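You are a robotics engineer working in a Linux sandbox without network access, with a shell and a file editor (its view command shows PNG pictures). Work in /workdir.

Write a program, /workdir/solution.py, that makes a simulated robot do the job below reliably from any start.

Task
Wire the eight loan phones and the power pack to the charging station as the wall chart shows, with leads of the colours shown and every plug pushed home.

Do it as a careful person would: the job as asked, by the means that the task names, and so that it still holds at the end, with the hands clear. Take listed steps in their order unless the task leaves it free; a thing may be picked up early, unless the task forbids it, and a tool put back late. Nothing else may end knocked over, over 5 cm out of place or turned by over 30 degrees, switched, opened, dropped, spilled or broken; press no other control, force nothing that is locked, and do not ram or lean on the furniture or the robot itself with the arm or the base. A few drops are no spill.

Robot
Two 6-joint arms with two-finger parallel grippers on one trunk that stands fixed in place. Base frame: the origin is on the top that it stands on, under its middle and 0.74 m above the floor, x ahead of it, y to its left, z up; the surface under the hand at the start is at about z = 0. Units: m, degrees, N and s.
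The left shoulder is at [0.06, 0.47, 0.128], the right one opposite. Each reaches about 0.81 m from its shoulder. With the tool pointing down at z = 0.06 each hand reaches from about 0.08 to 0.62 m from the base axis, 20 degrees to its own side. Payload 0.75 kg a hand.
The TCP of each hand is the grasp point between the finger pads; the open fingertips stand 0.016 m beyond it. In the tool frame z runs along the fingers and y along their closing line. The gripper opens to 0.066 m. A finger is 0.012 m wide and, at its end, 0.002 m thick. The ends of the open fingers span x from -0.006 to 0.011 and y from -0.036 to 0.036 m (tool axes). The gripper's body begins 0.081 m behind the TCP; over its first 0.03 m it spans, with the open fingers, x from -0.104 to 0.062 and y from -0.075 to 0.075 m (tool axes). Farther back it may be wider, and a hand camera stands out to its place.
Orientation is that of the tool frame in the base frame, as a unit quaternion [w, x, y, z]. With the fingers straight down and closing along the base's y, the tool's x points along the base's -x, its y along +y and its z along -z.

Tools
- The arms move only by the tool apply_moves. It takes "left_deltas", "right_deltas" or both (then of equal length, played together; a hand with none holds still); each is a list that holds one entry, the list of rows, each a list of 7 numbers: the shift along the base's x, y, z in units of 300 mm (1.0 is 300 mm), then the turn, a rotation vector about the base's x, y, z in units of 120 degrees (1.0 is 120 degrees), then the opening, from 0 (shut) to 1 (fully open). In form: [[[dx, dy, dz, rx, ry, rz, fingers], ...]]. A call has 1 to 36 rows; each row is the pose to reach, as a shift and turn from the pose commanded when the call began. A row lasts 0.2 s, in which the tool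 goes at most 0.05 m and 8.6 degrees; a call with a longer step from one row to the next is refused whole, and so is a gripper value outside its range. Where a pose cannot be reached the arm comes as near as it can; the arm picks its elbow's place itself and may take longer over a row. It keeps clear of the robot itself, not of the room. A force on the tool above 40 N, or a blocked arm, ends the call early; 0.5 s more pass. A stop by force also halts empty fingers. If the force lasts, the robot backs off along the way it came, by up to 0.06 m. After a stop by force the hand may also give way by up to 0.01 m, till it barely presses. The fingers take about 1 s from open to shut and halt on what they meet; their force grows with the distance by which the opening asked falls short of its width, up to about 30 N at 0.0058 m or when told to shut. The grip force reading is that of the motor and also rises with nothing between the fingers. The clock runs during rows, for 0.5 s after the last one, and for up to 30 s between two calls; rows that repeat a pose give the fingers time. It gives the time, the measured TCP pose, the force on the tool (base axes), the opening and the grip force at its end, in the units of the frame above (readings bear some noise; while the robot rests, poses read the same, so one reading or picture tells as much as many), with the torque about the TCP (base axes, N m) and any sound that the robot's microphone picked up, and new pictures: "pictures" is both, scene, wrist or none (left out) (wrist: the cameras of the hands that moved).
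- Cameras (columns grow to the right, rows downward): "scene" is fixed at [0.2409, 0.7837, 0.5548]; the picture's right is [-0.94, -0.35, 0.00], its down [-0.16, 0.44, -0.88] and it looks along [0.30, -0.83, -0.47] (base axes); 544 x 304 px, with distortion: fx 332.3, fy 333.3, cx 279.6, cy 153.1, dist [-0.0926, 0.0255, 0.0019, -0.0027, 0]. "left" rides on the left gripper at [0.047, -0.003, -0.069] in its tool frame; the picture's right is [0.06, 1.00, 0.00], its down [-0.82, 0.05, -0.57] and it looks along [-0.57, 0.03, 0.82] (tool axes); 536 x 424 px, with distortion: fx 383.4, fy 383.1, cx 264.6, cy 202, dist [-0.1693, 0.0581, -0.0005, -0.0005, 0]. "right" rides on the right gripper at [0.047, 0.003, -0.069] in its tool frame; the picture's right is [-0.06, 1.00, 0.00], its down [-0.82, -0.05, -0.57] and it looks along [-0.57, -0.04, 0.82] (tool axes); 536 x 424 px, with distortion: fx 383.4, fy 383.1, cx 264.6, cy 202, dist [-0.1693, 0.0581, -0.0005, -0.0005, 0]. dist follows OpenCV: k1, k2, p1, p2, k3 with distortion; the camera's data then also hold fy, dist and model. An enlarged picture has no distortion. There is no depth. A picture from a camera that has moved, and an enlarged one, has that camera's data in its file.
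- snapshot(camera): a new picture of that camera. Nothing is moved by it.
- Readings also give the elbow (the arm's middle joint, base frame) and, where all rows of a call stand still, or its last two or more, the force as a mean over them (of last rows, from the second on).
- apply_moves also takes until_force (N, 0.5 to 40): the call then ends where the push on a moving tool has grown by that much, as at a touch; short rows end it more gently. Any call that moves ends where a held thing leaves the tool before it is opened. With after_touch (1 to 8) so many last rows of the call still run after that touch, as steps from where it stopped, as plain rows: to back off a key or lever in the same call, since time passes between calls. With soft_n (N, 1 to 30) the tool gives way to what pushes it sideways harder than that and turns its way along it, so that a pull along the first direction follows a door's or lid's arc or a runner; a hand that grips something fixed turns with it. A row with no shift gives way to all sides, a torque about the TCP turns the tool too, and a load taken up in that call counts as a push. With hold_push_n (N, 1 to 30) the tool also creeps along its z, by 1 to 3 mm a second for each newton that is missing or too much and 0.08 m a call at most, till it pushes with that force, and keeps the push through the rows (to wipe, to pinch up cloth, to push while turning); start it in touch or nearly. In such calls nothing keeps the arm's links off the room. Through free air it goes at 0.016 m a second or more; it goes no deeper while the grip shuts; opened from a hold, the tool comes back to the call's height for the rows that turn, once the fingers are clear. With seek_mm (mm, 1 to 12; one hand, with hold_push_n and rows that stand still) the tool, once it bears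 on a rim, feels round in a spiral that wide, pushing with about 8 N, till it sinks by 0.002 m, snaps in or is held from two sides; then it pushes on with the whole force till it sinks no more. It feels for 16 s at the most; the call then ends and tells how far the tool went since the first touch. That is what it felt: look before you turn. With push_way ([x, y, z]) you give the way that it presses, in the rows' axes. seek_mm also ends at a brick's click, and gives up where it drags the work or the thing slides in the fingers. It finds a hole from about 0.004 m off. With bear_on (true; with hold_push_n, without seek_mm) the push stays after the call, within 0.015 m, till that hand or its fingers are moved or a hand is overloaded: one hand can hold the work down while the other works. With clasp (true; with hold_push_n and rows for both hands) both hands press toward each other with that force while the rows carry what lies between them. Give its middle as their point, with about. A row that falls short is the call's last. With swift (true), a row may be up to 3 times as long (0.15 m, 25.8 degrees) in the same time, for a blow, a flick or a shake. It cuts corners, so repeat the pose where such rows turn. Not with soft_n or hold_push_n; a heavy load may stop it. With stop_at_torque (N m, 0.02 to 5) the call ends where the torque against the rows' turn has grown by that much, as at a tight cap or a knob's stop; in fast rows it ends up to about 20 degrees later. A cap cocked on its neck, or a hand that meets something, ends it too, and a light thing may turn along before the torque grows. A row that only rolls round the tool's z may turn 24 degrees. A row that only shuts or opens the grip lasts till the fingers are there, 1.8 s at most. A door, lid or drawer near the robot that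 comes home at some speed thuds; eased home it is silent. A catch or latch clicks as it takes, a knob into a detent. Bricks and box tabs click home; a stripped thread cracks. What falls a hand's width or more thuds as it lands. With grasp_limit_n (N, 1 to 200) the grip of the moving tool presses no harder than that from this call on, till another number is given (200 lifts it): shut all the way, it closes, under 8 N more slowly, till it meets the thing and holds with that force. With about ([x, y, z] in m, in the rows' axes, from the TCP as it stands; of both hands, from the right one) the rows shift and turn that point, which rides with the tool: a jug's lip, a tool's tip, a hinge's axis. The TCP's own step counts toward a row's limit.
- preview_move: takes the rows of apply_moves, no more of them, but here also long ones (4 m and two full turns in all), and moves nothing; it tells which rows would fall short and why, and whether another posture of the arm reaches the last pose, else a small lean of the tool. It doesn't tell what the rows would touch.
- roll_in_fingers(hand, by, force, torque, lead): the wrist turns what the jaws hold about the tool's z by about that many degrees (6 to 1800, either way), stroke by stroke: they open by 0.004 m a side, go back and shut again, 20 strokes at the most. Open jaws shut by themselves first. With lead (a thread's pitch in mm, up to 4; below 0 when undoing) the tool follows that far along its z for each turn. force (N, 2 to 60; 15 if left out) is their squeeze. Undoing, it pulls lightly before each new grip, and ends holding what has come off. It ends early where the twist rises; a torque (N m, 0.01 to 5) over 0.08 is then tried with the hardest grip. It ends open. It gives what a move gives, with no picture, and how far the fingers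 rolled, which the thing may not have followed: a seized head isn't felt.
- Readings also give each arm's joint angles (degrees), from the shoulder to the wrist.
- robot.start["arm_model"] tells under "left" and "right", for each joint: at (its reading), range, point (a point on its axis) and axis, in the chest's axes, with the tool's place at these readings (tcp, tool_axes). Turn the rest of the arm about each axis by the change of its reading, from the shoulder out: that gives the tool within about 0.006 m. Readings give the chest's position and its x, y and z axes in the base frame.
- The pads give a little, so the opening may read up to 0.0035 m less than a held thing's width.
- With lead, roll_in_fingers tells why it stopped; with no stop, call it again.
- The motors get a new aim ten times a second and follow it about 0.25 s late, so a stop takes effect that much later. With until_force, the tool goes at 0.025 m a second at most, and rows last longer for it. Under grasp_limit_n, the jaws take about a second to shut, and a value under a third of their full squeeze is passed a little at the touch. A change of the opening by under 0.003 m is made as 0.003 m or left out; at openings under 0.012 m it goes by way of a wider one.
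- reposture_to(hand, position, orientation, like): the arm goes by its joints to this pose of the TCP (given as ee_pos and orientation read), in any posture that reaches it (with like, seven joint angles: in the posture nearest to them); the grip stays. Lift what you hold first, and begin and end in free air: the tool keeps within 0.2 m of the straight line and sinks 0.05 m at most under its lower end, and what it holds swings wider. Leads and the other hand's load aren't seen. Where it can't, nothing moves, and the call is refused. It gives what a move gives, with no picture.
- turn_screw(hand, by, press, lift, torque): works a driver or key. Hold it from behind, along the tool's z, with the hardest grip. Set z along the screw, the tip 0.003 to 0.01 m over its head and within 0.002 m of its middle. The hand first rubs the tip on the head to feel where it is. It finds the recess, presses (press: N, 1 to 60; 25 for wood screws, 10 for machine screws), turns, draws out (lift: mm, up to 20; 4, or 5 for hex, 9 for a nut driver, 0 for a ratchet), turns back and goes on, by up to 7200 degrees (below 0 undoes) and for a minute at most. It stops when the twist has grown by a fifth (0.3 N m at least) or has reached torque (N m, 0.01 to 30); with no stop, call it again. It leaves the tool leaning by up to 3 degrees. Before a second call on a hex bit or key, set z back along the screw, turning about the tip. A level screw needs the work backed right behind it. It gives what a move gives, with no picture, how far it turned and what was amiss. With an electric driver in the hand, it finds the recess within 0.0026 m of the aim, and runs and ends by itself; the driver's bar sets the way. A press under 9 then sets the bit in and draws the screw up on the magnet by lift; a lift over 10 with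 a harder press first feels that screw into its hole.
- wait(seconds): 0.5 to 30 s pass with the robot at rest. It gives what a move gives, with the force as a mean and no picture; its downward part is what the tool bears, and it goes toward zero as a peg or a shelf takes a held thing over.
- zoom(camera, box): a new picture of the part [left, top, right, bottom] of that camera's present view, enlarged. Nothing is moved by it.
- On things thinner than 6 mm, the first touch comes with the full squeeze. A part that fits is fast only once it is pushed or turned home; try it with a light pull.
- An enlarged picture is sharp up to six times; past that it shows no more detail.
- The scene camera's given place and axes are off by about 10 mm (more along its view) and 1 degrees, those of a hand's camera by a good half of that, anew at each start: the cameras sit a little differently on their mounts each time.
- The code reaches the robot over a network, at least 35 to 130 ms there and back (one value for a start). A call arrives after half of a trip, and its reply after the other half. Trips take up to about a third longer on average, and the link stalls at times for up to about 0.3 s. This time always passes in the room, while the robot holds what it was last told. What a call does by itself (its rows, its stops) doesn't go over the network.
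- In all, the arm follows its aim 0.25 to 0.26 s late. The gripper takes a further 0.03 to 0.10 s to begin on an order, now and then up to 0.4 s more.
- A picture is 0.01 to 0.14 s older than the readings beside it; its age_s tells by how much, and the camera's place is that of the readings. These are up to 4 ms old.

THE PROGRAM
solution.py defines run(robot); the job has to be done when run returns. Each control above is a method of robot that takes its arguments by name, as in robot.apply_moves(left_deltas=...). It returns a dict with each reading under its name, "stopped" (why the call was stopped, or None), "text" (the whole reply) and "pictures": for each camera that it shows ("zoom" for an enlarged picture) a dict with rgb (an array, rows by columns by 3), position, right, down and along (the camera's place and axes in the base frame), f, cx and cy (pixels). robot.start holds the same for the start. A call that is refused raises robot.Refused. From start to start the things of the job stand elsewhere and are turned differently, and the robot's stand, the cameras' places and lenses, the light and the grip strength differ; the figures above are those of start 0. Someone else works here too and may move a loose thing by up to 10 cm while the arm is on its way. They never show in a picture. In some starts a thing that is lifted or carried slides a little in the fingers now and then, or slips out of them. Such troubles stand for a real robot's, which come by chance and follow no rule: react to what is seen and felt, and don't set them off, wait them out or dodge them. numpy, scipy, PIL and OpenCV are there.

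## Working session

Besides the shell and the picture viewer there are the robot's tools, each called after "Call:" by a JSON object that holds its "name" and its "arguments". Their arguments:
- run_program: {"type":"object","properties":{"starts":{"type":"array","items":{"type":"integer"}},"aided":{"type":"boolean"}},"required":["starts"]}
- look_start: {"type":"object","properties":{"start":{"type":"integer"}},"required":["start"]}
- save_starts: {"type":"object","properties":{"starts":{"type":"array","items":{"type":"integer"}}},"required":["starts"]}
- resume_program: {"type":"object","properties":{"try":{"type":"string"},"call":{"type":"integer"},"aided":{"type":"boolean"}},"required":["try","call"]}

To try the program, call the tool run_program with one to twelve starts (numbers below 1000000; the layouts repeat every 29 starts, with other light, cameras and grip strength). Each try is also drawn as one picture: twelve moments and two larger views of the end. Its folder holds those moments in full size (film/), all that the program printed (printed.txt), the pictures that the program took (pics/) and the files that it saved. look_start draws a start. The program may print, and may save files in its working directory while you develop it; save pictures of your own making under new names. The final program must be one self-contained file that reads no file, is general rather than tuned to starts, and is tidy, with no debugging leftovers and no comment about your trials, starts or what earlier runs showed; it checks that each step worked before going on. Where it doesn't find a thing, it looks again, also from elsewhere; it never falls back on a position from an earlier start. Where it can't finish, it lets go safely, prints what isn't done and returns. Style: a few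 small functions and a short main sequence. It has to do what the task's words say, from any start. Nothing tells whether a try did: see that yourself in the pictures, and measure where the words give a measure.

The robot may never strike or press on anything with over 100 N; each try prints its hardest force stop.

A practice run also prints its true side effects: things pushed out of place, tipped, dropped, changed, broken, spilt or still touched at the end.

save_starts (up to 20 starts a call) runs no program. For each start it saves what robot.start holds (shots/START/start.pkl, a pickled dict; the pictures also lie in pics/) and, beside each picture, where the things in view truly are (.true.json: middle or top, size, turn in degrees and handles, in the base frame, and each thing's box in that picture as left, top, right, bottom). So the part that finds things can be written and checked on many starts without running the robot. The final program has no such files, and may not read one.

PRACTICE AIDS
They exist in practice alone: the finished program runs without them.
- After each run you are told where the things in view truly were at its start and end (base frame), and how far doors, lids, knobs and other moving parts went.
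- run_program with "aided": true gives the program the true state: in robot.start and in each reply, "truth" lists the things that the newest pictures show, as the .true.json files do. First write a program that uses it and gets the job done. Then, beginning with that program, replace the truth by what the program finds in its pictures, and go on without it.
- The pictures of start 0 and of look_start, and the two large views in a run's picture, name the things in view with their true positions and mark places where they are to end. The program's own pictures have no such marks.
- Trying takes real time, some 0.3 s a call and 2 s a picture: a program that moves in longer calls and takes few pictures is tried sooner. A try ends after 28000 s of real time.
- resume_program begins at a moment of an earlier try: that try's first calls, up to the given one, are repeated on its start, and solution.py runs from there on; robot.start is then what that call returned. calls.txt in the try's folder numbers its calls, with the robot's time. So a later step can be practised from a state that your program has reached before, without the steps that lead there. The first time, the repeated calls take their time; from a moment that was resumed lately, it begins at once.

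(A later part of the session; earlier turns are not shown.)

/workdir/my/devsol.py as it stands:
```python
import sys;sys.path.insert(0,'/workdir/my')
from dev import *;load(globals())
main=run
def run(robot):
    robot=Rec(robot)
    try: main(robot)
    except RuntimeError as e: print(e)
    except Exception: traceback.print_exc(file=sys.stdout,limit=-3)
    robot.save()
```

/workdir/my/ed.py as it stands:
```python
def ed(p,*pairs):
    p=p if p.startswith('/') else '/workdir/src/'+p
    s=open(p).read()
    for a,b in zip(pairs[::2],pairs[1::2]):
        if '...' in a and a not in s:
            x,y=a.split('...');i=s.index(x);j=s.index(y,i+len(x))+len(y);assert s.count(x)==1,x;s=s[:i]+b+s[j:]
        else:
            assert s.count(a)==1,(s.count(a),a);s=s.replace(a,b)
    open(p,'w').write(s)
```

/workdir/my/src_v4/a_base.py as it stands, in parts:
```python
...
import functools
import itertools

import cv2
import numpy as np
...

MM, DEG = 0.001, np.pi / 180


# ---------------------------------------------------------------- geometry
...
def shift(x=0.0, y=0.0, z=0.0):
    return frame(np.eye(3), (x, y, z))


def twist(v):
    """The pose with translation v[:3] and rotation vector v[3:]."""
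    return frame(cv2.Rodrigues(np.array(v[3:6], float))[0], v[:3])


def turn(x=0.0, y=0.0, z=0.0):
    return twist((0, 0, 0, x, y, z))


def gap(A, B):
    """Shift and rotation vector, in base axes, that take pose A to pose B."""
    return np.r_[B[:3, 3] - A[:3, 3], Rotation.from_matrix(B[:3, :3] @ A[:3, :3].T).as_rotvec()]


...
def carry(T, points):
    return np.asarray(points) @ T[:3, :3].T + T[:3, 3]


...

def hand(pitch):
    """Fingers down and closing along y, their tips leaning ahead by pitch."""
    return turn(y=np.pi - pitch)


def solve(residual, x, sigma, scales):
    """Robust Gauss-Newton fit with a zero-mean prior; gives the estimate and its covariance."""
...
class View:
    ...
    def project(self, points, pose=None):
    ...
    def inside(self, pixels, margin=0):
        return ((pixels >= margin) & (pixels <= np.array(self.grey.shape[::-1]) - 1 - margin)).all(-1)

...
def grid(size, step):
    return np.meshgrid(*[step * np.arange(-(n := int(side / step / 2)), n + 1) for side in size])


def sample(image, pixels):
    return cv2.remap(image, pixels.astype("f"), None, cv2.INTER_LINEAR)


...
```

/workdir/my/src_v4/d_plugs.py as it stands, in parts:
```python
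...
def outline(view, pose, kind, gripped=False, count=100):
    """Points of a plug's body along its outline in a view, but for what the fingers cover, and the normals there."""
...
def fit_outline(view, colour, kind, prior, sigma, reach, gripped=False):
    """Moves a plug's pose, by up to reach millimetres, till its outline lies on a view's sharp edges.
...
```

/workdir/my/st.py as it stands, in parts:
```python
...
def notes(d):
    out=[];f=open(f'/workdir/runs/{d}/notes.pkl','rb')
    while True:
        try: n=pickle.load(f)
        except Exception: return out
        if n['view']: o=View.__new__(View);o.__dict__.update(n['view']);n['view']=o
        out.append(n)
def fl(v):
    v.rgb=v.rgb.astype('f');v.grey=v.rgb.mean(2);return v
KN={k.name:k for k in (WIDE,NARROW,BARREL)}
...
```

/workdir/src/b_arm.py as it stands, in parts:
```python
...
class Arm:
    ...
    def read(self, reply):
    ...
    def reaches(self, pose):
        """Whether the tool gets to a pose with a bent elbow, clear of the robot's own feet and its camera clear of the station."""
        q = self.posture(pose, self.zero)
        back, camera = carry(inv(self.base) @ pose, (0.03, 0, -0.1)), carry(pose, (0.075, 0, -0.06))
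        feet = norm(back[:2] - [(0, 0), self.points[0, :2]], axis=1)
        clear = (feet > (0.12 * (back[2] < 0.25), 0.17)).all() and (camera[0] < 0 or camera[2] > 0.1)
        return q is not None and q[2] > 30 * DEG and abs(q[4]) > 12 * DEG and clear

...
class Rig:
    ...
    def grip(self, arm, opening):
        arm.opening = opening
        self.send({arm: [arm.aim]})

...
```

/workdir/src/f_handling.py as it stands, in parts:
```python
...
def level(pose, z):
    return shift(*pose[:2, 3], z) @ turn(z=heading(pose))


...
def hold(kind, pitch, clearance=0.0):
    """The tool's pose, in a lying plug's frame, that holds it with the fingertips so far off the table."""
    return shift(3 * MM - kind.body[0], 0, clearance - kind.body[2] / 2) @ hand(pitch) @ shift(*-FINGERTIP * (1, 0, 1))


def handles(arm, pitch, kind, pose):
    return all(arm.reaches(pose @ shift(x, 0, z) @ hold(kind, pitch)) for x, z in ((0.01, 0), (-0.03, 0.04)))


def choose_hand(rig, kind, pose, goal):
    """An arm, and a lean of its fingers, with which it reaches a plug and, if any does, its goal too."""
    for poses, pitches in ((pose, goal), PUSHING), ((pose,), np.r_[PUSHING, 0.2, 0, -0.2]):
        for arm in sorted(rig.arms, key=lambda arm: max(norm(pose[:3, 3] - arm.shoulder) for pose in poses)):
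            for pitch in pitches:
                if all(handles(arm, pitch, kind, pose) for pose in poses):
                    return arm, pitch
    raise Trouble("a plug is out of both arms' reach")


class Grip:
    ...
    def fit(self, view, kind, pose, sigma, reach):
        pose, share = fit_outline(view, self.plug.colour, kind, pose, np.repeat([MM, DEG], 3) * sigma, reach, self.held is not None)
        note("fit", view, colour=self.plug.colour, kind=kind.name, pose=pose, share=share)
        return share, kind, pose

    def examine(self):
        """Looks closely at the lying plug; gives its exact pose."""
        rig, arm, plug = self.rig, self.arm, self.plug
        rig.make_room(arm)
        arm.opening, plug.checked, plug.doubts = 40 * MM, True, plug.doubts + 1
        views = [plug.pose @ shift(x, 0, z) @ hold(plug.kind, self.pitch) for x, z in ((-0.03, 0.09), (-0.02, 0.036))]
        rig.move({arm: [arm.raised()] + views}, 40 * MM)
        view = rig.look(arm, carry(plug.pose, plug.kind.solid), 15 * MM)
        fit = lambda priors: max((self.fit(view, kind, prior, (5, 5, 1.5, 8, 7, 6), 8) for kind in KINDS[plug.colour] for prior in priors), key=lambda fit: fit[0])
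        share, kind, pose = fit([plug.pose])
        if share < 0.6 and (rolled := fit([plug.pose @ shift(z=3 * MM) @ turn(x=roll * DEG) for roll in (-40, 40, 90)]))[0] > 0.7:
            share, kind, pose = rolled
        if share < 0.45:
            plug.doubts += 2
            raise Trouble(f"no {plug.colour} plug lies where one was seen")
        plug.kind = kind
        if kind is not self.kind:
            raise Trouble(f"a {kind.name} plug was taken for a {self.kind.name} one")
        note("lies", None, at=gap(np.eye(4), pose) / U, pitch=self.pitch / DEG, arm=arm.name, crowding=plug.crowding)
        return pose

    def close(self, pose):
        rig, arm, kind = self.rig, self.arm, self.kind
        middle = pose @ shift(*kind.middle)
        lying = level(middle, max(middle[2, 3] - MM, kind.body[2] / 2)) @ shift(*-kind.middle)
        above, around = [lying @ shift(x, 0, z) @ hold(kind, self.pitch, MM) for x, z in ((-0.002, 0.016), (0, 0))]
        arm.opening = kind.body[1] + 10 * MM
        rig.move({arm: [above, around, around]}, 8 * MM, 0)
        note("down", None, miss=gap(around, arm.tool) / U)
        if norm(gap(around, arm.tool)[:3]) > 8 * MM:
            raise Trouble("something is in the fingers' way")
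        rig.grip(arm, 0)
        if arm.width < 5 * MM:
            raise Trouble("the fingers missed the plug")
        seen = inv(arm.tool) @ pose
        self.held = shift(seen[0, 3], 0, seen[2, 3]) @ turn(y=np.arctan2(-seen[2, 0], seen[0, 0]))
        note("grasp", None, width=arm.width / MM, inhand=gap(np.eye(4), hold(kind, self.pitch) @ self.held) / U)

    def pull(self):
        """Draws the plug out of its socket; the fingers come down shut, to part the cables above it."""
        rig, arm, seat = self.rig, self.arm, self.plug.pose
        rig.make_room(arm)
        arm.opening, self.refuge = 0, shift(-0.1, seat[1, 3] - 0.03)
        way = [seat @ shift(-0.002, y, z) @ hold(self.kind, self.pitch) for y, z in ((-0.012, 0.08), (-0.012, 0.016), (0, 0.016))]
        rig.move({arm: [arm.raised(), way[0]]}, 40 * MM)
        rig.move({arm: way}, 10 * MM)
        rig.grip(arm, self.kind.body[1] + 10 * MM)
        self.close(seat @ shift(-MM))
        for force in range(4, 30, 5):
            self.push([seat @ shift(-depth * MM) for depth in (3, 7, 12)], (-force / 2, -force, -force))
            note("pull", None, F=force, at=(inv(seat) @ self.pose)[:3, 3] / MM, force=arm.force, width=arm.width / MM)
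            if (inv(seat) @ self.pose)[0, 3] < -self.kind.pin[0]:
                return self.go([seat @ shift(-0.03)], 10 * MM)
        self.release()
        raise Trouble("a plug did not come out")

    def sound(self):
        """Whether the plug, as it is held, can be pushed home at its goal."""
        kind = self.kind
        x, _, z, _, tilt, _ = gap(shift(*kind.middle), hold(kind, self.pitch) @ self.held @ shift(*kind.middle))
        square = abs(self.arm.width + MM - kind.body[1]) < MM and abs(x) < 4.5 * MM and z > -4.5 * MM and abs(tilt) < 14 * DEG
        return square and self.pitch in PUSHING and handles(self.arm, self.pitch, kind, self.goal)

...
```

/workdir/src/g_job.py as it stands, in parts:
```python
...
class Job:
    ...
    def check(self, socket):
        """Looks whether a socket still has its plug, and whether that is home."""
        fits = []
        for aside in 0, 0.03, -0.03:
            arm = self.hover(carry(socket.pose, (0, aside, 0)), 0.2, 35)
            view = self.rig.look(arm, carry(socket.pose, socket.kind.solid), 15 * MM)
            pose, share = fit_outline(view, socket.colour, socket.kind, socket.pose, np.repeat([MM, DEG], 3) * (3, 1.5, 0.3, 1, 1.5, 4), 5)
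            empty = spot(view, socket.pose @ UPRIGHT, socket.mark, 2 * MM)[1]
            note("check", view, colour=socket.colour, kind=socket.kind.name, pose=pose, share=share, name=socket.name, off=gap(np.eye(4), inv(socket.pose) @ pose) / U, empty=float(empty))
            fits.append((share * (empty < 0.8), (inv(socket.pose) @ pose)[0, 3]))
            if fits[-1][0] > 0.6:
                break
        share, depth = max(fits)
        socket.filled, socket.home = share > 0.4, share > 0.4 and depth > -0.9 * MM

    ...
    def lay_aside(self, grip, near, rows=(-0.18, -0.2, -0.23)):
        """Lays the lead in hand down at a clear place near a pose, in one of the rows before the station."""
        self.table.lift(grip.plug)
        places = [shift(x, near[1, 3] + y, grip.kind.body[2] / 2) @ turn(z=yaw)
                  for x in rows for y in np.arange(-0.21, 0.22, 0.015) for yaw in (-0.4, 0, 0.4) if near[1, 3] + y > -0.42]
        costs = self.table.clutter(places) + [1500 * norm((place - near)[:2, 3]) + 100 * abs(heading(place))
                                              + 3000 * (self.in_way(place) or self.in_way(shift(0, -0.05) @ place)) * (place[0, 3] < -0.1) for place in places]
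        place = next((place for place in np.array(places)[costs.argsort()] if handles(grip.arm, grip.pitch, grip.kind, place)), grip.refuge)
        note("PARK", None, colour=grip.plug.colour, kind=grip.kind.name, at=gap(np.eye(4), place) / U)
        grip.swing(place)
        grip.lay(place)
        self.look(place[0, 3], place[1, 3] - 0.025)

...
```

View /workdir/my/m.png

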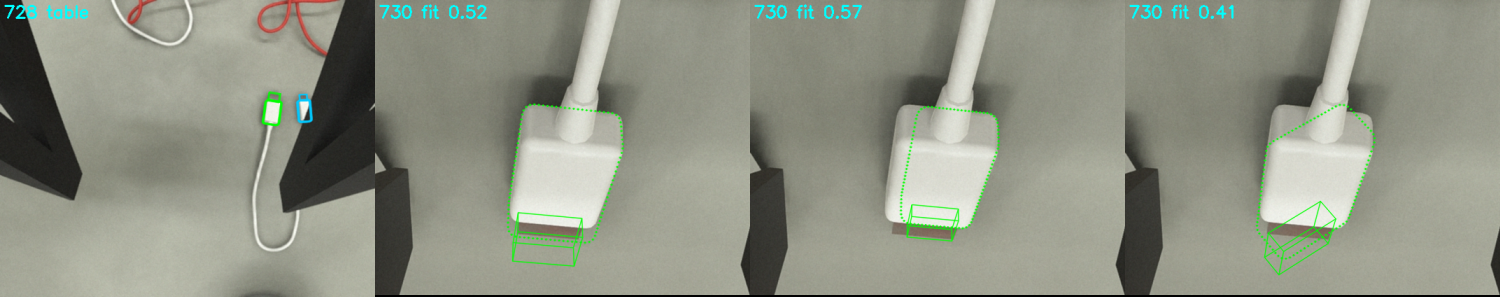

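```bash
cd /workdir/my; cat > t5.py <<'E'
from st import *
import time
R=[];t=time.time()
for d in ('029_start21','029_start22','029_start4','033_start21','027_start4'):
    N=notes(d);seen=set()
    hands={n['n'] for n in N if n['what']=='sight'}
    for k in sorted({n['n'] for n in N if n['what']=='fit'}):
        n=max([m for m in N if m['n']==k and m['what']=='fit'],key=lambda m:m['share']);v=fl(n['view'])
        rng=np.random.default_rng(k)
        if k in hands:
            prior=n['pose']@twist(rng.normal(size=6)*U*(.5,.3,.5,.5,1.5,.5))
            pose,share=fit_outline(v,n['colour'],KN[n['kind']],prior,U*(1,1,1,2,4,1.5),5,True);kind=n['kind']
        else:
            prior=level(n['pose'],.004)@twist(rng.normal(size=6)*U*(1.5,1.5,0,0,0,3))
            share,kind,pose=max(((s,K.name,p) for K in KINDS[n['colour']] for p,s in [fit_outline(v,n['colour'],K,prior,U*(5,5,1.5,8,7,6),8)]),key=lambda x:x[0])
        e=gap(n['pose'],pose)/U;R.append(share)
        if abs(share-n['share'])>.1 or kind!=n['kind'] or norm(e[:3])>1.5 or share<.6: print(d,k,k in hands,n['colour'],n['kind'],kind,n['share'].round(2),share.round(2),e.round(1))
print(len(R),np.mean(R),time.time()-t)
E
python t5.py | tail -25; python - <<'E'
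from ed import ed
ed('d_plugs.py','''    slides, trials = np.dstack...(sharp & (abs(miss(x)) < 2)).mean()
''','''    slides = np.dstack(grid((2 * reach, 2 * reach), 0.4)).reshape(-1, 2)

    def slide(pose):
        points, normals = outline(view, pose, kind, gripped)
        pixels = view.project(carry(pose, points)) + unit * slides[:, None]
        scores = np.sqrt(np.clip((sample(coarse, pixels) * normals).sum(2), 0, 40)).mean(1)
        return scores.max(), points, pixels[scores.argmax()]

    def settle(tilt):
        score, points, pixels = max((slide(prior @ turn(y=tilt * sigma[4], z=yaw * sigma[5])) for yaw in range(-2, 3)), key=FIRST)
        x = solve(lambda x: (view.project(carry(prior @ twist(x), points)) - pixels).ravel() / unit, np.zeros(6), sigma, [9, 9])[0]
        for span in 1.5, 1, 0.6:
            points, normals = outline(view, prior @ twist(x), kind, gripped)
            pixels, steps = view.project(carry(prior @ twist(x), points)), np.arange(-span, span, 0.02)
            fall = (sample(fine, pixels[:, None] + unit * steps[:, None] * normals[:, None]) * normals[:, None]).sum(2)
            fall = ndimage.gaussian_filter1d(fall, 4, axis=1)
            fall = abs(fall) if colour == "black" else fall   # shadows and fingers can be darker still
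            found, sharp = steps[fall.argmax(1)], (fall.max(1) > 15) & view.inside(pixels, span * unit)
            miss = lambda x: (((view.project(carry(prior @ twist(x), points)) - pixels) * normals).sum(1) / unit - found) * sharp / 0.12
            x = solve(miss, x, sigma, span * np.array([3, 2, 1.5]))[0]
        share = (sharp & (abs(miss(x)) < 2)).mean()
        return share * score * (1 - 0.01 * norm(x / sigma) ** 2), prior @ twist(x), share

    return max(map(settle, range(-3, 4)), key=FIRST)[1:]
''')
ed('a_base.py','import itertools\n','import itertools\nimport operator\n','MM, DEG = 0.001, np.pi / 180\n','MM, DEG = 0.001, np.pi / 180\nFIRST = operator.itemgetter(0)\n')
E
python t5.py | tail -25
```

```text
029_start22 264 False red wide wide 0.0 0.0 [ 0.3  1.5 -0.4  0.   0.   0.5]
029_start4 51 False white wide wide 0.93 0.7 [ -1.8  -0.4   2.2   3.6 -11.2   0.4]
029_start4 143 True white narrow narrow 0.57 0.7 [ 2.  -0.  -2.3 -0.9  7.5 -1.1]
029_start4 253 True red narrow narrow 0.64 0.69 [ 1.8 -0.  -0.8  0.1 -1.5  0.3]
029_start4 283 False red wide wide 0.34 0.37 [ 0.   2.1 -4.6  9.  -0.6  0.6]
033_start21 730 False white narrow wide 0.57 0.92 [ 4.9 -1.6 -5.6  1.8  5.6  0.7]
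033_start21 768 False white wide wide 0.85 0.7 [-1.6  0.8  2.  -4.2 -7.  -0.4]
033_start21 834 False white narrow narrow 0.88 0.57 [ -1.2   0.8   2.1 -10.8 -11.4  -2.8]
027_start4 87 False white narrow narrow 0.7 0.77 [-0.8 -1.   1.6  8.4 -9.2 -0.6]
027_start4 183 False black barrel barrel 0.44 0.45 [ 0.7  5.6  2.5  6.2  2.6 -3.5]
027_start4 236 False black barrel barrel 0.41 0.44 [  1.    0.7   1.8 -18.1   3.4  11.8]
027_start4 422 False red narrow narrow 0.68 0.74 [  2.4   2.8  -4.4 -14.5  12.8  -0.1]
027_start4 548 False red wide wide 0.67 0.91 [-0.1 -0.2 -0.2  0.3 -0.3 -0.1]
027_start4 688 False red narrow wide 0.49 0.46 [ 5.6 -2.5 -5.7 -6.8  2.4 -8.6]
027_start4 745 False white narrow narrow 0.7 0.52 [ -1.4  -1.    2.5  10.8 -12.2   0.9]
027_start4 791 False white wide narrow 0.3 0.27 [-8.   0.3  1.   5.8  1.7  1.5]
027_start4 811 False white narrow narrow 0.3 0.31 [-0.2 -0.8  1.2  7.2  5.3  5.8]
027_start4 906 False black barrel barrel 0.48 0.49 [ 5.5  0.  -0.1 -5.5 -7.9  3.9]
027_start4 970 False white narrow wide 0.35 0.49 [-3.6  4.4  8.  11.9 -0.4  4.3]
027_start4 990 False white narrow narrow 0.21 0.3 [-0.3 -6.4 -0.8 -0.8  1.   1.7]
027_start4 1011 False black barrel barrel 0.16 0.3 [-6.8 -2.  -2.4 -9.5  6.2 -9.8]
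027_start4 1031 False black barrel barrel 0.29 0.3 [-3.8  0.1 -0.6  7.1 -0.1  0.6]
027_start4 1052 False black barrel barrel 0.53 0.47 [  3.1  10.4   5.3 -10.9 -20.5   6.4]
027_start4 1075 False black barrel barrel 0.48 0.47 [ 0.2  3.6  0.7  5.8  0.6 -3.2]
160 0.797919792876756 62.86561870574951
029_start21 415 False white wide wide 0.76 0.91 [ 0.4 -0.1 -0.6  0.2  3.9 -0.1]
029_start22 264 False red wide wide 0.0 0.0 [ 0.3  1.5 -0.4  0.   0.   0.5]
029_start4 138 False white narrow narrow 0.74 0.91 [ 2.  -1.  -2.5  6.8 12.7  0.2]
029_start4 143 True white narrow narrow 0.57 0.7 [ 2.  -0.  -2.3 -0.9  7.5 -1.1]
029_start4 253 True red narrow narrow 0.64 0.69 [ 1.8 -0.  -0.8  0.1 -1.5  0.3]
029_start4 283 False red wide wide 0.34 0.38 [-0.  -3.4 -2.1 -6.6 -2.3  2.7]
033_start21 730 False white narrow wide 0.57 0.92 [ 4.9 -1.6 -5.6  1.8  5.6  0.7]
027_start4 87 False white narrow narrow 0.7 0.77 [-0.8 -1.   1.6  8.4 -9.2 -0.6]
027_start4 183 False black barrel barrel 0.44 0.51 [ 1.   5.7  2.9  5.5  2.  -3. ]
027_start4 236 False black barrel barrel 0.41 0.44 [  1.    0.7   1.8 -18.1   3.4  11.8]
027_start4 422 False red narrow narrow 0.68 0.9 [  2.6   3.   -4.7 -15.7  13.9  -0.1]
027_start4 548 False red wide wide 0.67 0.91 [-0.1 -0.2 -0.2  0.3 -0.3 -0.1]
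027_start4 688 False red narrow narrow 0.49 0.48 [ 2.7 -0.  -2.3  1.   0.5  1.4]
027_start4 791 False white wide wide 0.3 0.3 [-0.   0.2 -0.3 -1.4  0.5  0.6]
027_start4 811 False white narrow narrow 0.3 0.31 [-0.2 -0.8  1.2  7.2  5.3  5.8]
027_start4 878 False black barrel barrel 0.71 0.63 [ 2.5 -0.5 -3.2 12.4 11.9 -0.5]
027_start4 906 False black barrel barrel 0.48 0.49 [ 5.5  0.  -0.1 -5.5 -7.9  3.9]
027_start4 970 False white narrow wide 0.35 0.49 [-3.6  4.4  8.  11.9 -0.4  4.3]
027_start4 990 False white narrow wide 0.21 0.37 [-11.8  -6.   -1.    1.5 -28.3  -1.8]
027_start4 1011 False black barrel barrel 0.16 0.32 [-8.6 -2.1 -2.5 -8.8  5.9 -9.9]
027_start4 1031 False black barrel barrel 0.29 0.34 [-3.5  0.1 -0.   7.1 -6.   1. ]
027_start4 1052 False black barrel barrel 0.53 0.54 [  2.2   5.4   3.5  -3.3 -21.8   0.4]
027_start4 1075 False black barrel barrel 0.48 0.47 [-0.1  3.  -0.3  3.3 -6.4 -0.3]
160 0.8081055173085743 80.13820886611938
```

```bash
cd /workdir/my; python - <<'E'
from ed import ed
ed('f_handling.py','''def handles(arm, pitch, kind, pose):...(-0.03, 0.04)))
''','''def handles(arm, holding, pose):
    return all(arm.reaches(pose @ shift(x, 0, z) @ holding) for x, z in ((0.01, 0), (-0.03, 0.04)))
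''','handles(arm, pitch, kind, pose) for pose in poses','handles(arm, hold(kind, pitch), pose) for pose in poses',
'for prior in priors), key=lambda fit: fit[0])','for prior in priors), key=FIRST)',
'''        middle = pose @ shift(*kind.middle)...((-0.002, 0.016), (0, 0))]
''','''        middle = pose @ shift(*kind.middle)
        middle = level(middle, max(middle[2, 3] - MM, kind.body[2] / 2))
        ways = [middle @ turn(y=share * np.clip(dip(pose) - 3 * DEG, 0, 20 * DEG)) @ shift(*-kind.middle) @ hold(kind, self.pitch, MM) for share in (1, 0.5, 0)]
        around = next((way for way in ways if arm.reaches(shift(z=0.016) @ way)), ways[-1])
        above = shift(z=0.016) @ around
''',
'turn(y=np.arctan2(-seen[2, 0], seen[0, 0]))','turn(y=dip(seen))',
'inhand=gap(np.eye(4), hold(kind, self.pitch) @ self.held) / U','inhand=(carry(inv(self.held), FINGERTIP * (1, 0, 1)) + kind.body * (1, 0, 0.5)) / MM, lean=dip(hand(0) @ self.held) / DEG',
'for force in range(4, 30, 5):','for force in 2, 8, 16:',
'''        kind = self.kind
        x, _, z, _, tilt, _ = ...self.pitch, kind, self.goal)
''','''        body, holding = self.kind.body, inv(self.held)
        ahead, _, above = carry(holding, FINGERTIP * (1, 0, 1)) + body * (1, 0, 0.5)   # the fingertips, from the body's lower rear edge
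        square = abs(self.arm.width + MM - body[1]) < MM and -2 * MM < ahead < 7.5 * MM and above < 4.5 * MM
        return square and 15 * DEG < dip(hand(0) @ self.held) < 46 * DEG and self.arm.reaches(self.goal @ shift(0.004) @ holding)
''')
ed('a_base.py','''def hand(pitch):''','''def dip(T):
    return np.arctan2(-T[2, 0], np.copysign(norm(T[:2, 0]), T[2, 2]))


def hand(pitch):''')
ed('g_job.py','handles(grip.arm, grip.pitch, grip.kind, place)','handles(grip.arm, inv(grip.held), place)','depth > -0.9 * MM','depth > -0.7 * MM')
E
python - <<'E'
from st import *
print(dip(turn(y=.2)),dip(turn(z=3)@turn(y=.2)),dip(inv(hand(.4))),dip(hand(0)@inv(hand(.4))), gap(turn(y=dip(inv(hand(.4)))),inv(hand(.4))), dip(turn(y=.2)@turn(x=1.7)))
E
```

```text
0.2 0.2 -2.741592653589793 0.39999999999999997 [-0.  0. -0.  0. -0.  0.] 2.9415926535897934
```

```bash
cd /workdir/my; python - <<'E'
from ed import ed
ed('a_base.py','np.arctan2(-T[2, 0], np.copysign(norm(T[:2, 0]), T[2, 2]))','-np.arcsin(T[2, 0])')
ed('f_handling.py','turn(y=dip(seen))','hand(dip(seen))')
E
python - <<'E'
from st import *
print(gap(hand(dip(inv(hand(.4)))),inv(hand(.4))),dip(hand(0)@inv(hand(.4))))
E
cp devsol.py ../solution.py
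```

```text
[-0.  0. -0.  0.  0.  0.] 0.3999999999999999
```

Call:
{"name": "run_program", "arguments": {"starts": [0,3,7,22,9,26]}}

```text
start 0: the program ran to its end; ended at 954 s after 573 calls; force stops 4, the hardest at 40 N; side effects: none; picture: runs/034_start0/film.png
truly, at the start (base frame, m): white lead middle [0.19, 0.214, 0.002]; wide plug middle [0.28, 0.245, 0.004], turned -83.0 degrees; narrow plug middle [0.284, 0.206, 0.004], turned -83.0 degrees; red lead middle [0.275, 0.217, 0.006]; wide plug middle [0.367, 0.234, 0.004], turned -91.0 degrees; narrow plug middle [0.366, 0.194, 0.004], turned -91.0 degrees; white lead middle [0.256, 0.091, 0.002]; wide plug middle [0.333, 0.146, 0.004], turned -67.0 degrees; narrow plug middle [0.349, 0.11, 0.004], turned -67.0 degrees; red lead middle [0.26, 0.034, 0.002]; wide plug middle [0.35, 0.066, 0.004], turned -83.0 degrees; narrow plug middle [0.354, 0.026, 0.004], turned -83.0 degrees; red lead middle [0.247, -0.038, 0.002]; wide plug middle [0.339, -0.01, 0.004], turned -86.0 degrees; narrow plug middle [0.341, -0.05, 0.004], turned -86.0 degrees; white lead middle [0.291, -0.106, 0.002]
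truly, at the end (base frame, m): white lead middle [0.39, 0.215, 0.023]; wide plug middle [0.443, 0.265, 0.029], turned -92.0 degrees; narrow plug middle [0.491, 0.195, 0.067], turned -92.0 degrees; red lead middle [0.401, 0.211, 0.032]; wide plug middle [0.439, 0.129, 0.028], turned -92.0 degrees; narrow plug middle [0.493, 0.262, 0.067], turned -89.0 degrees; white lead middle [0.388, 0.149, 0.022]; wide plug middle [0.441, 0.197, 0.028], turned -92.0 degrees; narrow plug middle [0.49, 0.128, 0.067], turned -92.0 degrees; wide plug middle [0.437, 0.061, 0.028], turned -93.0 degrees; narrow plug middle [0.485, -0.009, 0.067], turned -92.0 degrees; red lead middle [0.387, 0.054, 0.043]; narrow plug middle [0.488, 0.059, 0.067], turned -92.0 degrees; white lead middle [0.379, -0.192, 0.023]; white lead middle [0.386, -0.127, 0.038]; narrow plug middle [0.484, -0.077, 0.067], turned -92.0 degrees
All leads are wired and their plugs are home.
real 1716 cpu 65

start 3: the program ran to its end; ended at 1268 s after 787 calls; force stops 10, the hardest at 40 N; side effects: none; picture: runs/034_start3/film.png
truly, at the start (base frame, m): white lead middle [0.381, 0.43, 0.002]; wide plug middle [0.476, 0.43, 0.004], turned -102.0 degrees; narrow plug middle [0.467, 0.391, 0.004], turned -102.0 degrees; red lead middle [0.324, 0.291, 0.002]; wide plug middle [0.415, 0.318, 0.004], turned -86.0 degrees; narrow plug middle [0.418, 0.278, 0.004], turned -86.0 degrees; white lead middle [0.255, 0.218, 0.002]; wide plug middle [0.35, 0.209, 0.004], turned -108.0 degrees; narrow plug middle [0.337, 0.171, 0.004], turned -108.0 degrees; red lead middle [0.312, 0.116, 0.002]; wide plug middle [0.407, 0.121, 0.004], turned -99.0 degrees; narrow plug middle [0.4, 0.081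, 0.004], turned -99.0 degrees; red lead middle [0.232, 0.041, 0.002]; wide plug middle [0.325, 0.057, 0.004], turned -93.0 degrees; narrow plug middle [0.323, 0.017, 0.004], turned -93.0 degrees; white lead middle [0.236, -0.055, 0.002]
truly, at the end (base frame, m): white lead middle [0.399, 0.272, 0.023]; wide plug middle [0.453, 0.316, 0.028], turned -90.0 degrees; narrow plug middle [0.504, 0.25, 0.067], turned -91.0 degrees; red lead middle [0.409, 0.262, 0.038]; wide plug middle [0.455, 0.18, 0.028], turned -90.0 degrees; narrow plug middle [0.504, 0.316, 0.067], turned -89.0 degrees; white lead middle [0.405, 0.195, 0.022]; wide plug middle [0.454, 0.248, 0.029], turned -90.0 degrees; narrow plug middle [0.506, 0.18, 0.067], turned -89.0 degrees; red lead middle [0.404, 0.062, 0.022]; wide plug middle [0.457, 0.112, 0.028], turned -89.0 degrees; narrow plug middle [0.507, 0.045, 0.067], turned -90.0 degrees; red lead middle [0.407, 0.104, 0.041]; wide plug middle [0.457, 0.044, 0.028], turned -90.0 degrees; narrow plug middle [0.506, 0.113, 0.067], turned -89.0 degrees; white lead middle [0.413, -0.079, 0.04]
too many troubles
real 2307 cpu 89

start 7: the program ran to its end; ended at 671 s after 415 calls; force stops 3, the hardest at 57 N; side effects: cs red lead b is still touched; picture: runs/034_start7/film.png
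truly, at the start (base frame, m): white lead middle [0.106, 0.316, 0.002]; wide plug middle [0.196, 0.356, 0.004], turned -74.0 degrees; narrow plug middle [0.198, 0.313, 0.004], turned -77.0 degrees; red lead middle [0.133, 0.251, 0.002]; wide plug middle [0.224, 0.275, 0.004], turned -86.0 degrees; narrow plug middle [0.227, 0.239, 0.004], turned -88.0 degrees; white lead middle [0.155, 0.188, 0.002]; wide plug middle [0.249, 0.203, 0.004], turned -93.0 degrees; narrow plug middle [0.247, 0.163, 0.004], turned -93.0 degrees; red lead middle [0.169, 0.174, 0.005]; wide plug middle [0.26, 0.156, 0.011], turned -115.0 degrees; narrow plug middle [0.254, 0.137, 0.004], turned -102.0 degrees; red lead middle [0.201, 0.1, 0.002]; wide plug middle [0.295, 0.081, 0.004], turned -112.0 degrees; narrow plug middle [0.278, 0.045, 0.004], turned -113.0 degrees; white lead middle [0.167, -0.03, 0.002]
truly, at the end (base frame, m): white lead middle [0.071, 0.296, 0.006]; wide plug middle [0.154, 0.262, 0.004], turned -122.0 degrees; narrow plug middle [0.16, 0.281, 0.008], turned -87.0 degrees; red lead middle [0.22, 0.107, 0.007]; wide plug middle [0.333, 0.117, 0.028], turned -92.0 degrees; narrow plug middle [0.275, 0.044, 0.004], turned -100.0 degrees; white lead middle [0.284, 0.204, 0.023]; wide plug middle [0.337, 0.252, 0.028], turned -92.0 degrees; narrow plug middle [0.385, 0.183, 0.067], turned -92.0 degrees; red lead middle [0.207, 0.025, 0.004]; wide plug middle [0.301, 0.036, 0.007], turned -109.0 degrees; red lead middle [0.291, 0.269, 0.039]; wide plug middle [0.335, 0.185, 0.028], turned -92.0 degrees; narrow plug middle [0.39, 0.318, 0.067], turned -92.0 degrees; white lead middle [0.285, 0.273, 0.023]; wide plug middle [0.339, 0.32, 0.028], turned -92.0 degrees
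too many troubles
real 1092 cpu 58

start 22: the program ran to its end; ended at 729 s after 434 calls; force stops 0; side effects: none; picture: runs/034_start22/film.png
truly, at the start (base frame, m): white lead middle [0.117, 0.304, 0.002]; wide plug middle [0.205, 0.339, 0.004], turned -80.0 degrees; red lead middle [0.11, 0.189, 0.002]; wide plug middle [0.199, 0.221, 0.004], turned -82.0 degrees; white lead middle [0.068, 0.08, 0.003]; wide plug middle [0.162, 0.094, 0.004], turned -94.0 degrees; red lead middle [0.133, 0.049, 0.002]; wide plug middle [0.226, 0.07, 0.004], turned -90.0 degrees; red lead middle [0.129, -0.017, 0.002]; white lead middle [0.133, -0.102, 0.002]; wide plug middle [0.226, -0.082, 0.004], turned -90.0 degrees; white lead middle [0.111, -0.18, 0.002]; wide plug middle [0.203, -0.158, 0.004], turned -89.0 degrees; red lead middle [0.111, -0.249, 0.002]; wide plug middle [0.206, -0.237, 0.004], turned -95.0 degrees; black lead middle [0.056, -0.327, 0.002]
truly, at the end (base frame, m): white lead middle [0.204, 0.209, 0.022]; wide plug middle [0.255, 0.259, 0.028], turned -89.0 degrees; narrow plug middle [0.307, 0.193, 0.067], turned -94.0 degrees; red lead middle [0.211, 0.204, 0.038]; narrow plug middle [0.306, 0.259, 0.067], turned -88.0 degrees; white lead middle [0.208, 0.139, 0.022]; wide plug middle [0.258, 0.191, 0.028], turned -88.0 degrees; red lead middle [0.208, -0.004, 0.027]; wide plug middle [0.262, 0.055, 0.028], turned -88.0 degrees; red lead middle [-0.059, -0.111, 0.003]; wide plug middle [0.038, -0.114, 0.006], turned -105.0 degrees; narrow plug middle [0.019, -0.165, 0.004], turned -109.0 degrees; white lead middle [0.005, -0.162, 0.006]; wide plug middle [0.09, -0.122, 0.007], turned -78.0 degrees; narrow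 plug middle [0.1, -0.165, 0.006], turned -82.0 degrees; white lead middle [0.111, -0.18, 0.002]
too many troubles
real 1138 cpu 62

start 9: the program ran to its end; ended at 1097 s after 660 calls; force stops 2, the hardest at 40 N; side effects: none; picture: runs/034_start9/film.png
truly, at the start (base frame, m): white lead middle [0.216, 0.281, 0.004]; wide plug middle [0.3, 0.321, 0.004], turned -78.0 degrees; narrow plug middle [0.311, 0.293, 0.004], turned -74.0 degrees; red lead middle [0.269, 0.251, 0.002]; wide plug middle [0.363, 0.266, 0.004], turned -93.0 degrees; narrow plug middle [0.361, 0.226, 0.004], turned -93.0 degrees; white lead middle [0.249, 0.137, 0.002]; wide plug middle [0.335, 0.177, 0.004], turned -77.0 degrees; narrow plug middle [0.343, 0.138, 0.004], turned -77.0 degrees; red lead middle [0.19, 0.068, 0.002]; wide plug middle [0.284, 0.085, 0.004], turned -92.0 degrees; narrow plug middle [0.282, 0.045, 0.004], turned -92.0 degrees; red lead middle [0.277, -0.051, 0.002]; wide plug middle [0.343, 0.013, 0.004], turned -64.0 degrees; narrow plug middle [0.371, -0.021, 0.004], turned -61.0 degrees; white lead middle [0.231, -0.075, 0.003]
truly, at the end (base frame, m): white lead middle [0.372, 0.222, 0.022]; wide plug middle [0.427, 0.269, 0.028], turned -93.0 degrees; narrow plug middle [0.474, 0.199, 0.067], turned -94.0 degrees; red lead middle [0.38, 0.218, 0.037]; wide plug middle [0.42, 0.134, 0.028], turned -94.0 degrees; narrow plug middle [0.477, 0.265, 0.067], turned -90.0 degrees; white lead middle [0.369, 0.153, 0.022]; wide plug middle [0.424, 0.201, 0.028], turned -93.0 degrees; narrow plug middle [0.47, 0.131, 0.067], turned -93.0 degrees; red lead middle [0.361, 0.019, 0.022]; wide plug middle [0.417, 0.066,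 0.028], turned -93.0 degrees; narrow plug middle [0.463, -0.005, 0.067], turned -93.0 degrees; red lead middle [0.367, 0.061, 0.04]; wide plug middle [0.413, -0.002, 0.028], turned -93.0 degrees; narrow plug middle [0.467, 0.063, 0.067], turned -93.0 degrees; white lead middle [0.358, -0.122, 0.041]
All leads are wired and their plugs are home.
real 1980 cpu 76

start 26: the program ran to its end; ended at 1212 s after 773 calls; force stops 1, the hardest at 40 N; side effects: none; picture: runs/034_start26/film.png
truly, at the start (base frame, m): white lead middle [0.176, 0.264, 0.002]; wide plug middle [0.26, 0.307, 0.004], turned -75.0 degrees; narrow plug middle [0.27, 0.269, 0.004], turned -75.0 degrees; red lead middle [0.111, 0.199, 0.002]; wide plug middle [0.203, 0.224, 0.004], turned -87.0 degrees; narrow plug middle [0.204, 0.184, 0.004], turned -87.0 degrees; white lead middle [0.15, 0.105, 0.003]; wide plug middle [0.24, 0.146, 0.004], turned -75.0 degrees; red lead middle [0.129, 0.054, 0.003]; wide plug middle [0.219, 0.063, 0.005], turned -97.0 degrees; narrow plug middle [0.223, 0.031, 0.004], turned -94.0 degrees; red lead middle [0.141, -0.019, 0.002]; wide plug middle [0.234, 0.0, 0.004], turned -91.0 degrees; narrow plug middle [0.233, -0.04, 0.004], turned -91.0 degrees; white lead middle [0.107, -0.11, 0.003]; wide plug middle [0.199, -0.088, 0.005], turned -90.0 degrees
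truly, at the end (base frame, m): white lead middle [0.257, 0.211, 0.023]; wide plug middle [0.31, 0.261, 0.028], turned -91.0 degrees; red lead middle [0.264, 0.219, 0.032]; wide plug middle [0.307, 0.125, 0.028], turned -91.0 degrees; white lead middle [0.257, 0.143, 0.022]; wide plug middle [0.309, 0.193, 0.028], turned -91.0 degrees; red lead middle [0.252, 0.011, 0.023]; red lead middle [0.259, 0.051, 0.035]; wide plug middle [0.305, -0.011, 0.028], turned -91.0 degrees; white lead middle [0.257, -0.131, 0.039]; wide plug middle [0.302, -0.214, 0.028], turned -92.0 degrees; white lead middle [0.25, -0.195, 0.023]; wide plug middle [0.303, -0.147, 0.028], turned -91.0 degrees; narrow plug middle [0.352, -0.215, 0.067], turned -91.0 degrees; red lead middle [0.252, -0.13, 0.022]; wide plug middle [0.304, -0.079, 0.028], turned -91.0 degrees
All leads are wired and their plugs are home.
real 2395 cpu 90
```

```bash
cd /workdir; cat > my/c.py <<'E'
import sys,re,glob
for d in sorted(glob.glob(f'/workdir/runs/{sys.argv[1]}*')):
    L=[l for l in open(d+'/out.txt') if ' check ' in l]
    R=[(int(l.split()[0]),float(re.search(r'share=(\S+)',l)[1]),[float(x) for x in re.search(r'off=\[(.*?)\]',l)[1].split()],re.search('name=(.*?) off',l)[1][-6:],float(re.search(r'empty=(\S+)',l)[1])) for l in L]
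    if R:
        x=sorted(r[2][0] for r in R);m=x[len(x)//2]
        print(d.split('/')[-1],len(R),'median %.1f'%m,'; '.join('%d %s s%.2f x%.1f tilt%.0f yaw%.0f e%.1f'%(r[0],r[3],r[1],r[2][0],r[2][4],r[2][5],r[4]) for r in R if r[1]<.5 or r[2][0]<m-.7 or abs(r[2][5])>2 or r[4]>.7))
E
python my/c.py 034; cat > my/s.sh <<'E'
#!/bin/bash
for d in /workdir/runs/$1*; do echo -n "== $(basename $d): "; grep "${2:-TROUBLE\|pop\|REGRIP\|RESEAT\|UNPLUG\|thud}" $d/out.txt | sed 's/ [0-9]*s / /; s/TROUBLE //; s/\([0-9]\)\.[0-9]*/\1/g; s/  */ /g; s/colour=//; s/kind=//; s/text=//; s/name=//; s/the phone in //' | cut -c1-${3:-60} | tr '\n' ';'; echo; done
E
my/s.sh 034
```

```text
034_start0 38 median 0.7 469 port 1 s0.93 x-1.2 tilt1 yaw-1 e0.0; 479 port 3 s0.49 x1.1 tilt0 yaw1 e0.0; 535 port 1 s0.93 x-0.7 tilt3 yaw-0 e0.0; 537  bay 1 s0.92 x-0.2 tilt-1 yaw2 e0.0
034_start26 63 median 0.9 583 port 1 s0.93 x-1.1 tilt1 yaw-0 e0.0; 589 port 2 s0.57 x-2.0 tilt2 yaw0 e0.0; 595 port 3 s0.57 x-0.2 tilt1 yaw-0 e0.0; 605 port 5 s0.93 x0.1 tilt2 yaw-0 e0.0; 615 port 7 s0.57 x-0.2 tilt1 yaw0 e0.0; 621 port 8 s0.65 x-1.0 tilt2 yaw-0 e0.0; 661 port 1 s0.91 x-0.8 tilt3 yaw0 e0.0; 663  bay 1 s0.92 x0.5 tilt-3 yaw-11 e0.0; 667 port 2 s0.57 x-0.8 tilt0 yaw0 e0.0; 673 port 3 s0.55 x-0.6 tilt1 yaw-0 e0.0; 692 port 7 s0.59 x-1.4 tilt2 yaw-0 e0.0; 698 port 8 s0.65 x-1.0 tilt1 yaw-0 e0.0; 731 port 1 s0.92 x-0.7 tilt1 yaw0 e0.0; 733  bay 1 s0.92 x-0.2 tilt-3 yaw-12 e0.0; 737 port 2 s0.57 x-0.8 tilt0 yaw0 e0.0; 739 port 2 s0.63 x0.1 tilt0 yaw0 e0.0; 743 port 3 s0.55 x-0.4 tilt1 yaw-0 e0.0; 762 port 7 s0.60 x-0.6 tilt1 yaw-0 e0.0
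034_start3 57 median 0.6 649 port 2 s0.74 x-1.7 tilt2 yaw1 e0.0; 661 port 5 s0.91 x-0.2 tilt1 yaw-1 e0.0; 676 port 2 s0.67 x-1.0 tilt1 yaw0 e0.0; 686  bay 5 s0.91 x-0.9 tilt0 yaw-0 e0.0; 688 port 5 s0.92 x-0.4 tilt1 yaw-1 e0.0; 702 port 2 s0.66 x-1.3 tilt1 yaw0 e0.0; 714 port 5 s0.91 x-0.2 tilt1 yaw-1 e0.0; 741  bay 2 s0.92 x0.7 tilt-0 yaw-2 e0.0; 743 port 2 s0.93 x-0.7 tilt3 yaw-0 e0.0; 757 port 5 s0.90 x-0.3 tilt1 yaw-1 e0.0; 765 port 1 s0.93 x-0.2 tilt1 yaw-1 e0.0; 769  bay 2 s0.92 x0.7 tilt-0 yaw-2 e0.0; 771 port 2 s0.93 x-0.7 tilt3 yaw-0 e0.0
034_start9 48 median 0.7 408  bay 1 s0.92 x1.3 tilt0 yaw3 e0.0; 412 port 2 s0.56 x-1.1 tilt0 yaw1 e0.0; 414 port 2 s0.83 x-1.2 tilt1 yaw1 e0.0; 428 port 5 s0.62 x-0.4 tilt3 yaw-0 e0.0; 461 port 1 s0.93 x-0.1 tilt1 yaw-0 e0.0; 463  bay 1 s0.92 x0.9 tilt0 yaw3 e0.0; 621  bay 1 s0.92 x0.6 tilt0 yaw3 e0.0; 627 port 2 s0.64 x-0.1 tilt1 yaw-0 e0.0; 631 port 3 s0.57 x-0.9 tilt3 yaw-1 e0.0; 641 port 5 s0.64 x-0.1 tilt3 yaw-0 e0.0; 655 port 8 s0.93 x-0.3 tilt1 yaw-0 e0.0
== 034_start0: 165 REGRIP;517 RESEAT port 1;524 reply heard: pop;
== 034_start22: 67 REGRIP;117 REGRIP;245 no red plug lies where one was seen;297 the plug had to be laid down again;349 a plug is out of both arms' reach;366 a plug is out of both arms' reach;383 a plug is out of both arms' reach;400 a plug is out of both arms' reach;417 a plug is out of both arms' reach;434 a plug is out of both arms' reach;
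== 034_start26: 167 REGRIP;235 no red plug lies where one was seen;325 REGRIP;426 REGRIP;443 REGRIP;635 RESEAT port 1;642 reply heard: pop;712 RESEAT port 1;719 reply heard: pop;
== 034_start3: 97 REGRIP;133 no white plug lies where one was seen;260 REGRIP;426 the plug had to be laid down again;488 the plug had to be laid down again;664 out of the left camera's sight;690 out of the left camera's sight;716 out of the left camera's sight;720 RESEAT port 2;726 reply heard: pop;759 out of the left camera's sight;787 out of the left camera's sight;
== 034_start7: 72 a move was cut short;96 a narrow plug was taken for a wide one;115 a narrow plug was taken for a wide one;134 a narrow plug was taken for a wide one;154 a move was cut short;238 a move was cut short;259 REGRIP;386 bay 5 does not show;415 the plug had to be laid down again;
== 034_start9: 385 UNPLUG port 7;391 reply heard: pop;443 RESEAT port 2;450 reply heard: pop;
```

```bash
cd /workdir; python - <<'E'
import re,glob
for d in ('034_start0','034_start26','034_start3'):
    L=open(f'runs/{d}/out.txt').read().split('\n');s='';out=[]
    chk={}
    for l in L:
        if ' check ' in l: chk.setdefault(re.search('name=(.*?) off',l)[1],float(re.search(r'off=\[ *(\S+)',l)[1]))
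    for l in L:
        if ' peck ' in l: s+=' p%.1f'%float(re.search(r' at=\[ *(\S+)',l)[1])
        if ' push ' in l: s+=' %.1f'%float(re.search(r'at=\[ *(\S+)',l)[1])
        if 'stopped in' in l: s+=' !'
        if 'SEATED' in l:
            n=l.split('name=')[1];out.append(n[-6:]+':'+s+' => %.1f'%chk.get(n,9));s=''
    print(d,' | '.join(out))
E
```

```text
034_start0 port 1: p3.7 9.2 => -1.2 |  bay 2: p2.4 7.5 => 0.6 | port 2: p3.8 9.0 => 0.2 |  bay 3: p2.1 4.3 ! 7.5 => 0.7 | port 3: p3.5 6.1 10.7 => 1.1 |  bay 1: p2.7 8.2 => 0.2 | port 4: p3.9 6.8 11.2 => 0.5 |  bay 5: p3.9 ! 7.8 => 0.6 | port 5: p4.1 6.9 ! 10.9 => 1.3 |  bay 4: p2.7 7.9 => 1.6 | port 6: p3.9 9.9 => 1.2 |  bay 7: p3.5 9.0 => 1.4 | port 7: p4.3 7.2 11.4 => 0.6 |  bay 8: p2.9 8.2 => 1.0 | port 8: p3.9 8.9 ! 10.9 => 0.8 |  bay 6: p3.7 8.8 => 1.6 | DC IN: p4.2 10.2 => 0.8 | r pack: p1.7 5.2 8.8 => 0.8 | port 1: p3.8 9.0 => -1.2
034_start26 port 1: p3.2 7.9 10.4 => -1.1 |  bay 2: p1.6 6.6 => 0.6 | port 2: p3.4 6.2 10.7 => -2.0 |  bay 3: p3.0 5.2 8.7 => 1.9 | port 3: p3.5 9.5 => -0.2 |  bay 1: p2.8 7.0 => 2.3 | port 4: p2.9 5.2 9.8 => 1.2 |  bay 5: p3.3 5.1 8.9 => 1.6 | port 5: p3.9 7.0 11.7 => 0.1 |  bay 4: p4.3 ! 5.2 8.5 => 2.2 | port 6: p2.9 6.2 10.3 => 0.5 |  bay 7: p2.2 8.2 => 1.4 | port 7: p2.1 2.3 p3.7 7.0 11.1 => -0.2 |  bay 8: p1.9 4.9 8.5 => 2.2 | port 8: p2.9 7.0 11.6 => -1.0 |  bay 6: p3.2 5.2 8.4 => 2.1 | DC IN: p3.4 7.3 10.4 => 0.9 | r pack: p-0.5 p-1.4 p1.7 3.1 5.6 15.2 => 7.0 | port 1: p0.4 p0.6 p3.7 10.2 => -1.1 | port 1: p3.2 7.9 10.2 => -1.1
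034_start3 port 1: p3.7 6.1 10.7 => 0.8 |  bay 2: p2.2 ! 2.6 ! 2.6 p3.7 9.6 => 0.7 | port 2: p1.8 2.0 p4.1 10.4 => -1.7 |  bay 3: p1.2 1.4 p2.4 ! 2.7 ! 2.9 p4.0 9.2 => 1.2 | port 3: p3.8 9.0 => 0.9 |  bay 1: p1.1 1.2 p2.8 7.8 => 1.3 | port 4: p3.6 6.1 ! 10.2 => 0.4 |  bay 5: p2.2 ! 7.5 => 0.3 | port 5: p0.3 p-0.4 p-0.3 p2.5 ! 4.8 8.9 => -0.2 |  bay 4: p3.7 9.0 => 0.7 | port 6: p4.5 6.9 ! 11.6 => 1.0 |  bay 7: p2.2 7.7 => 9.0 | port 7: p0.9 p0.9 p2.8 5.7 9.9 => 9.0 |  bay 8: p2.1 7.8 => 9.0 | port 8: p3.9 8.1 12.1 => 9.0 |  bay 6: p1.6 ! 1.5 p4.1 ! 8.4 => 9.0 | DC IN: p3.9 9.7 => 9.0 | r pack: p4.5 9.5 => 9.0 | port 2: p3.9 8.4 => -1.7
```

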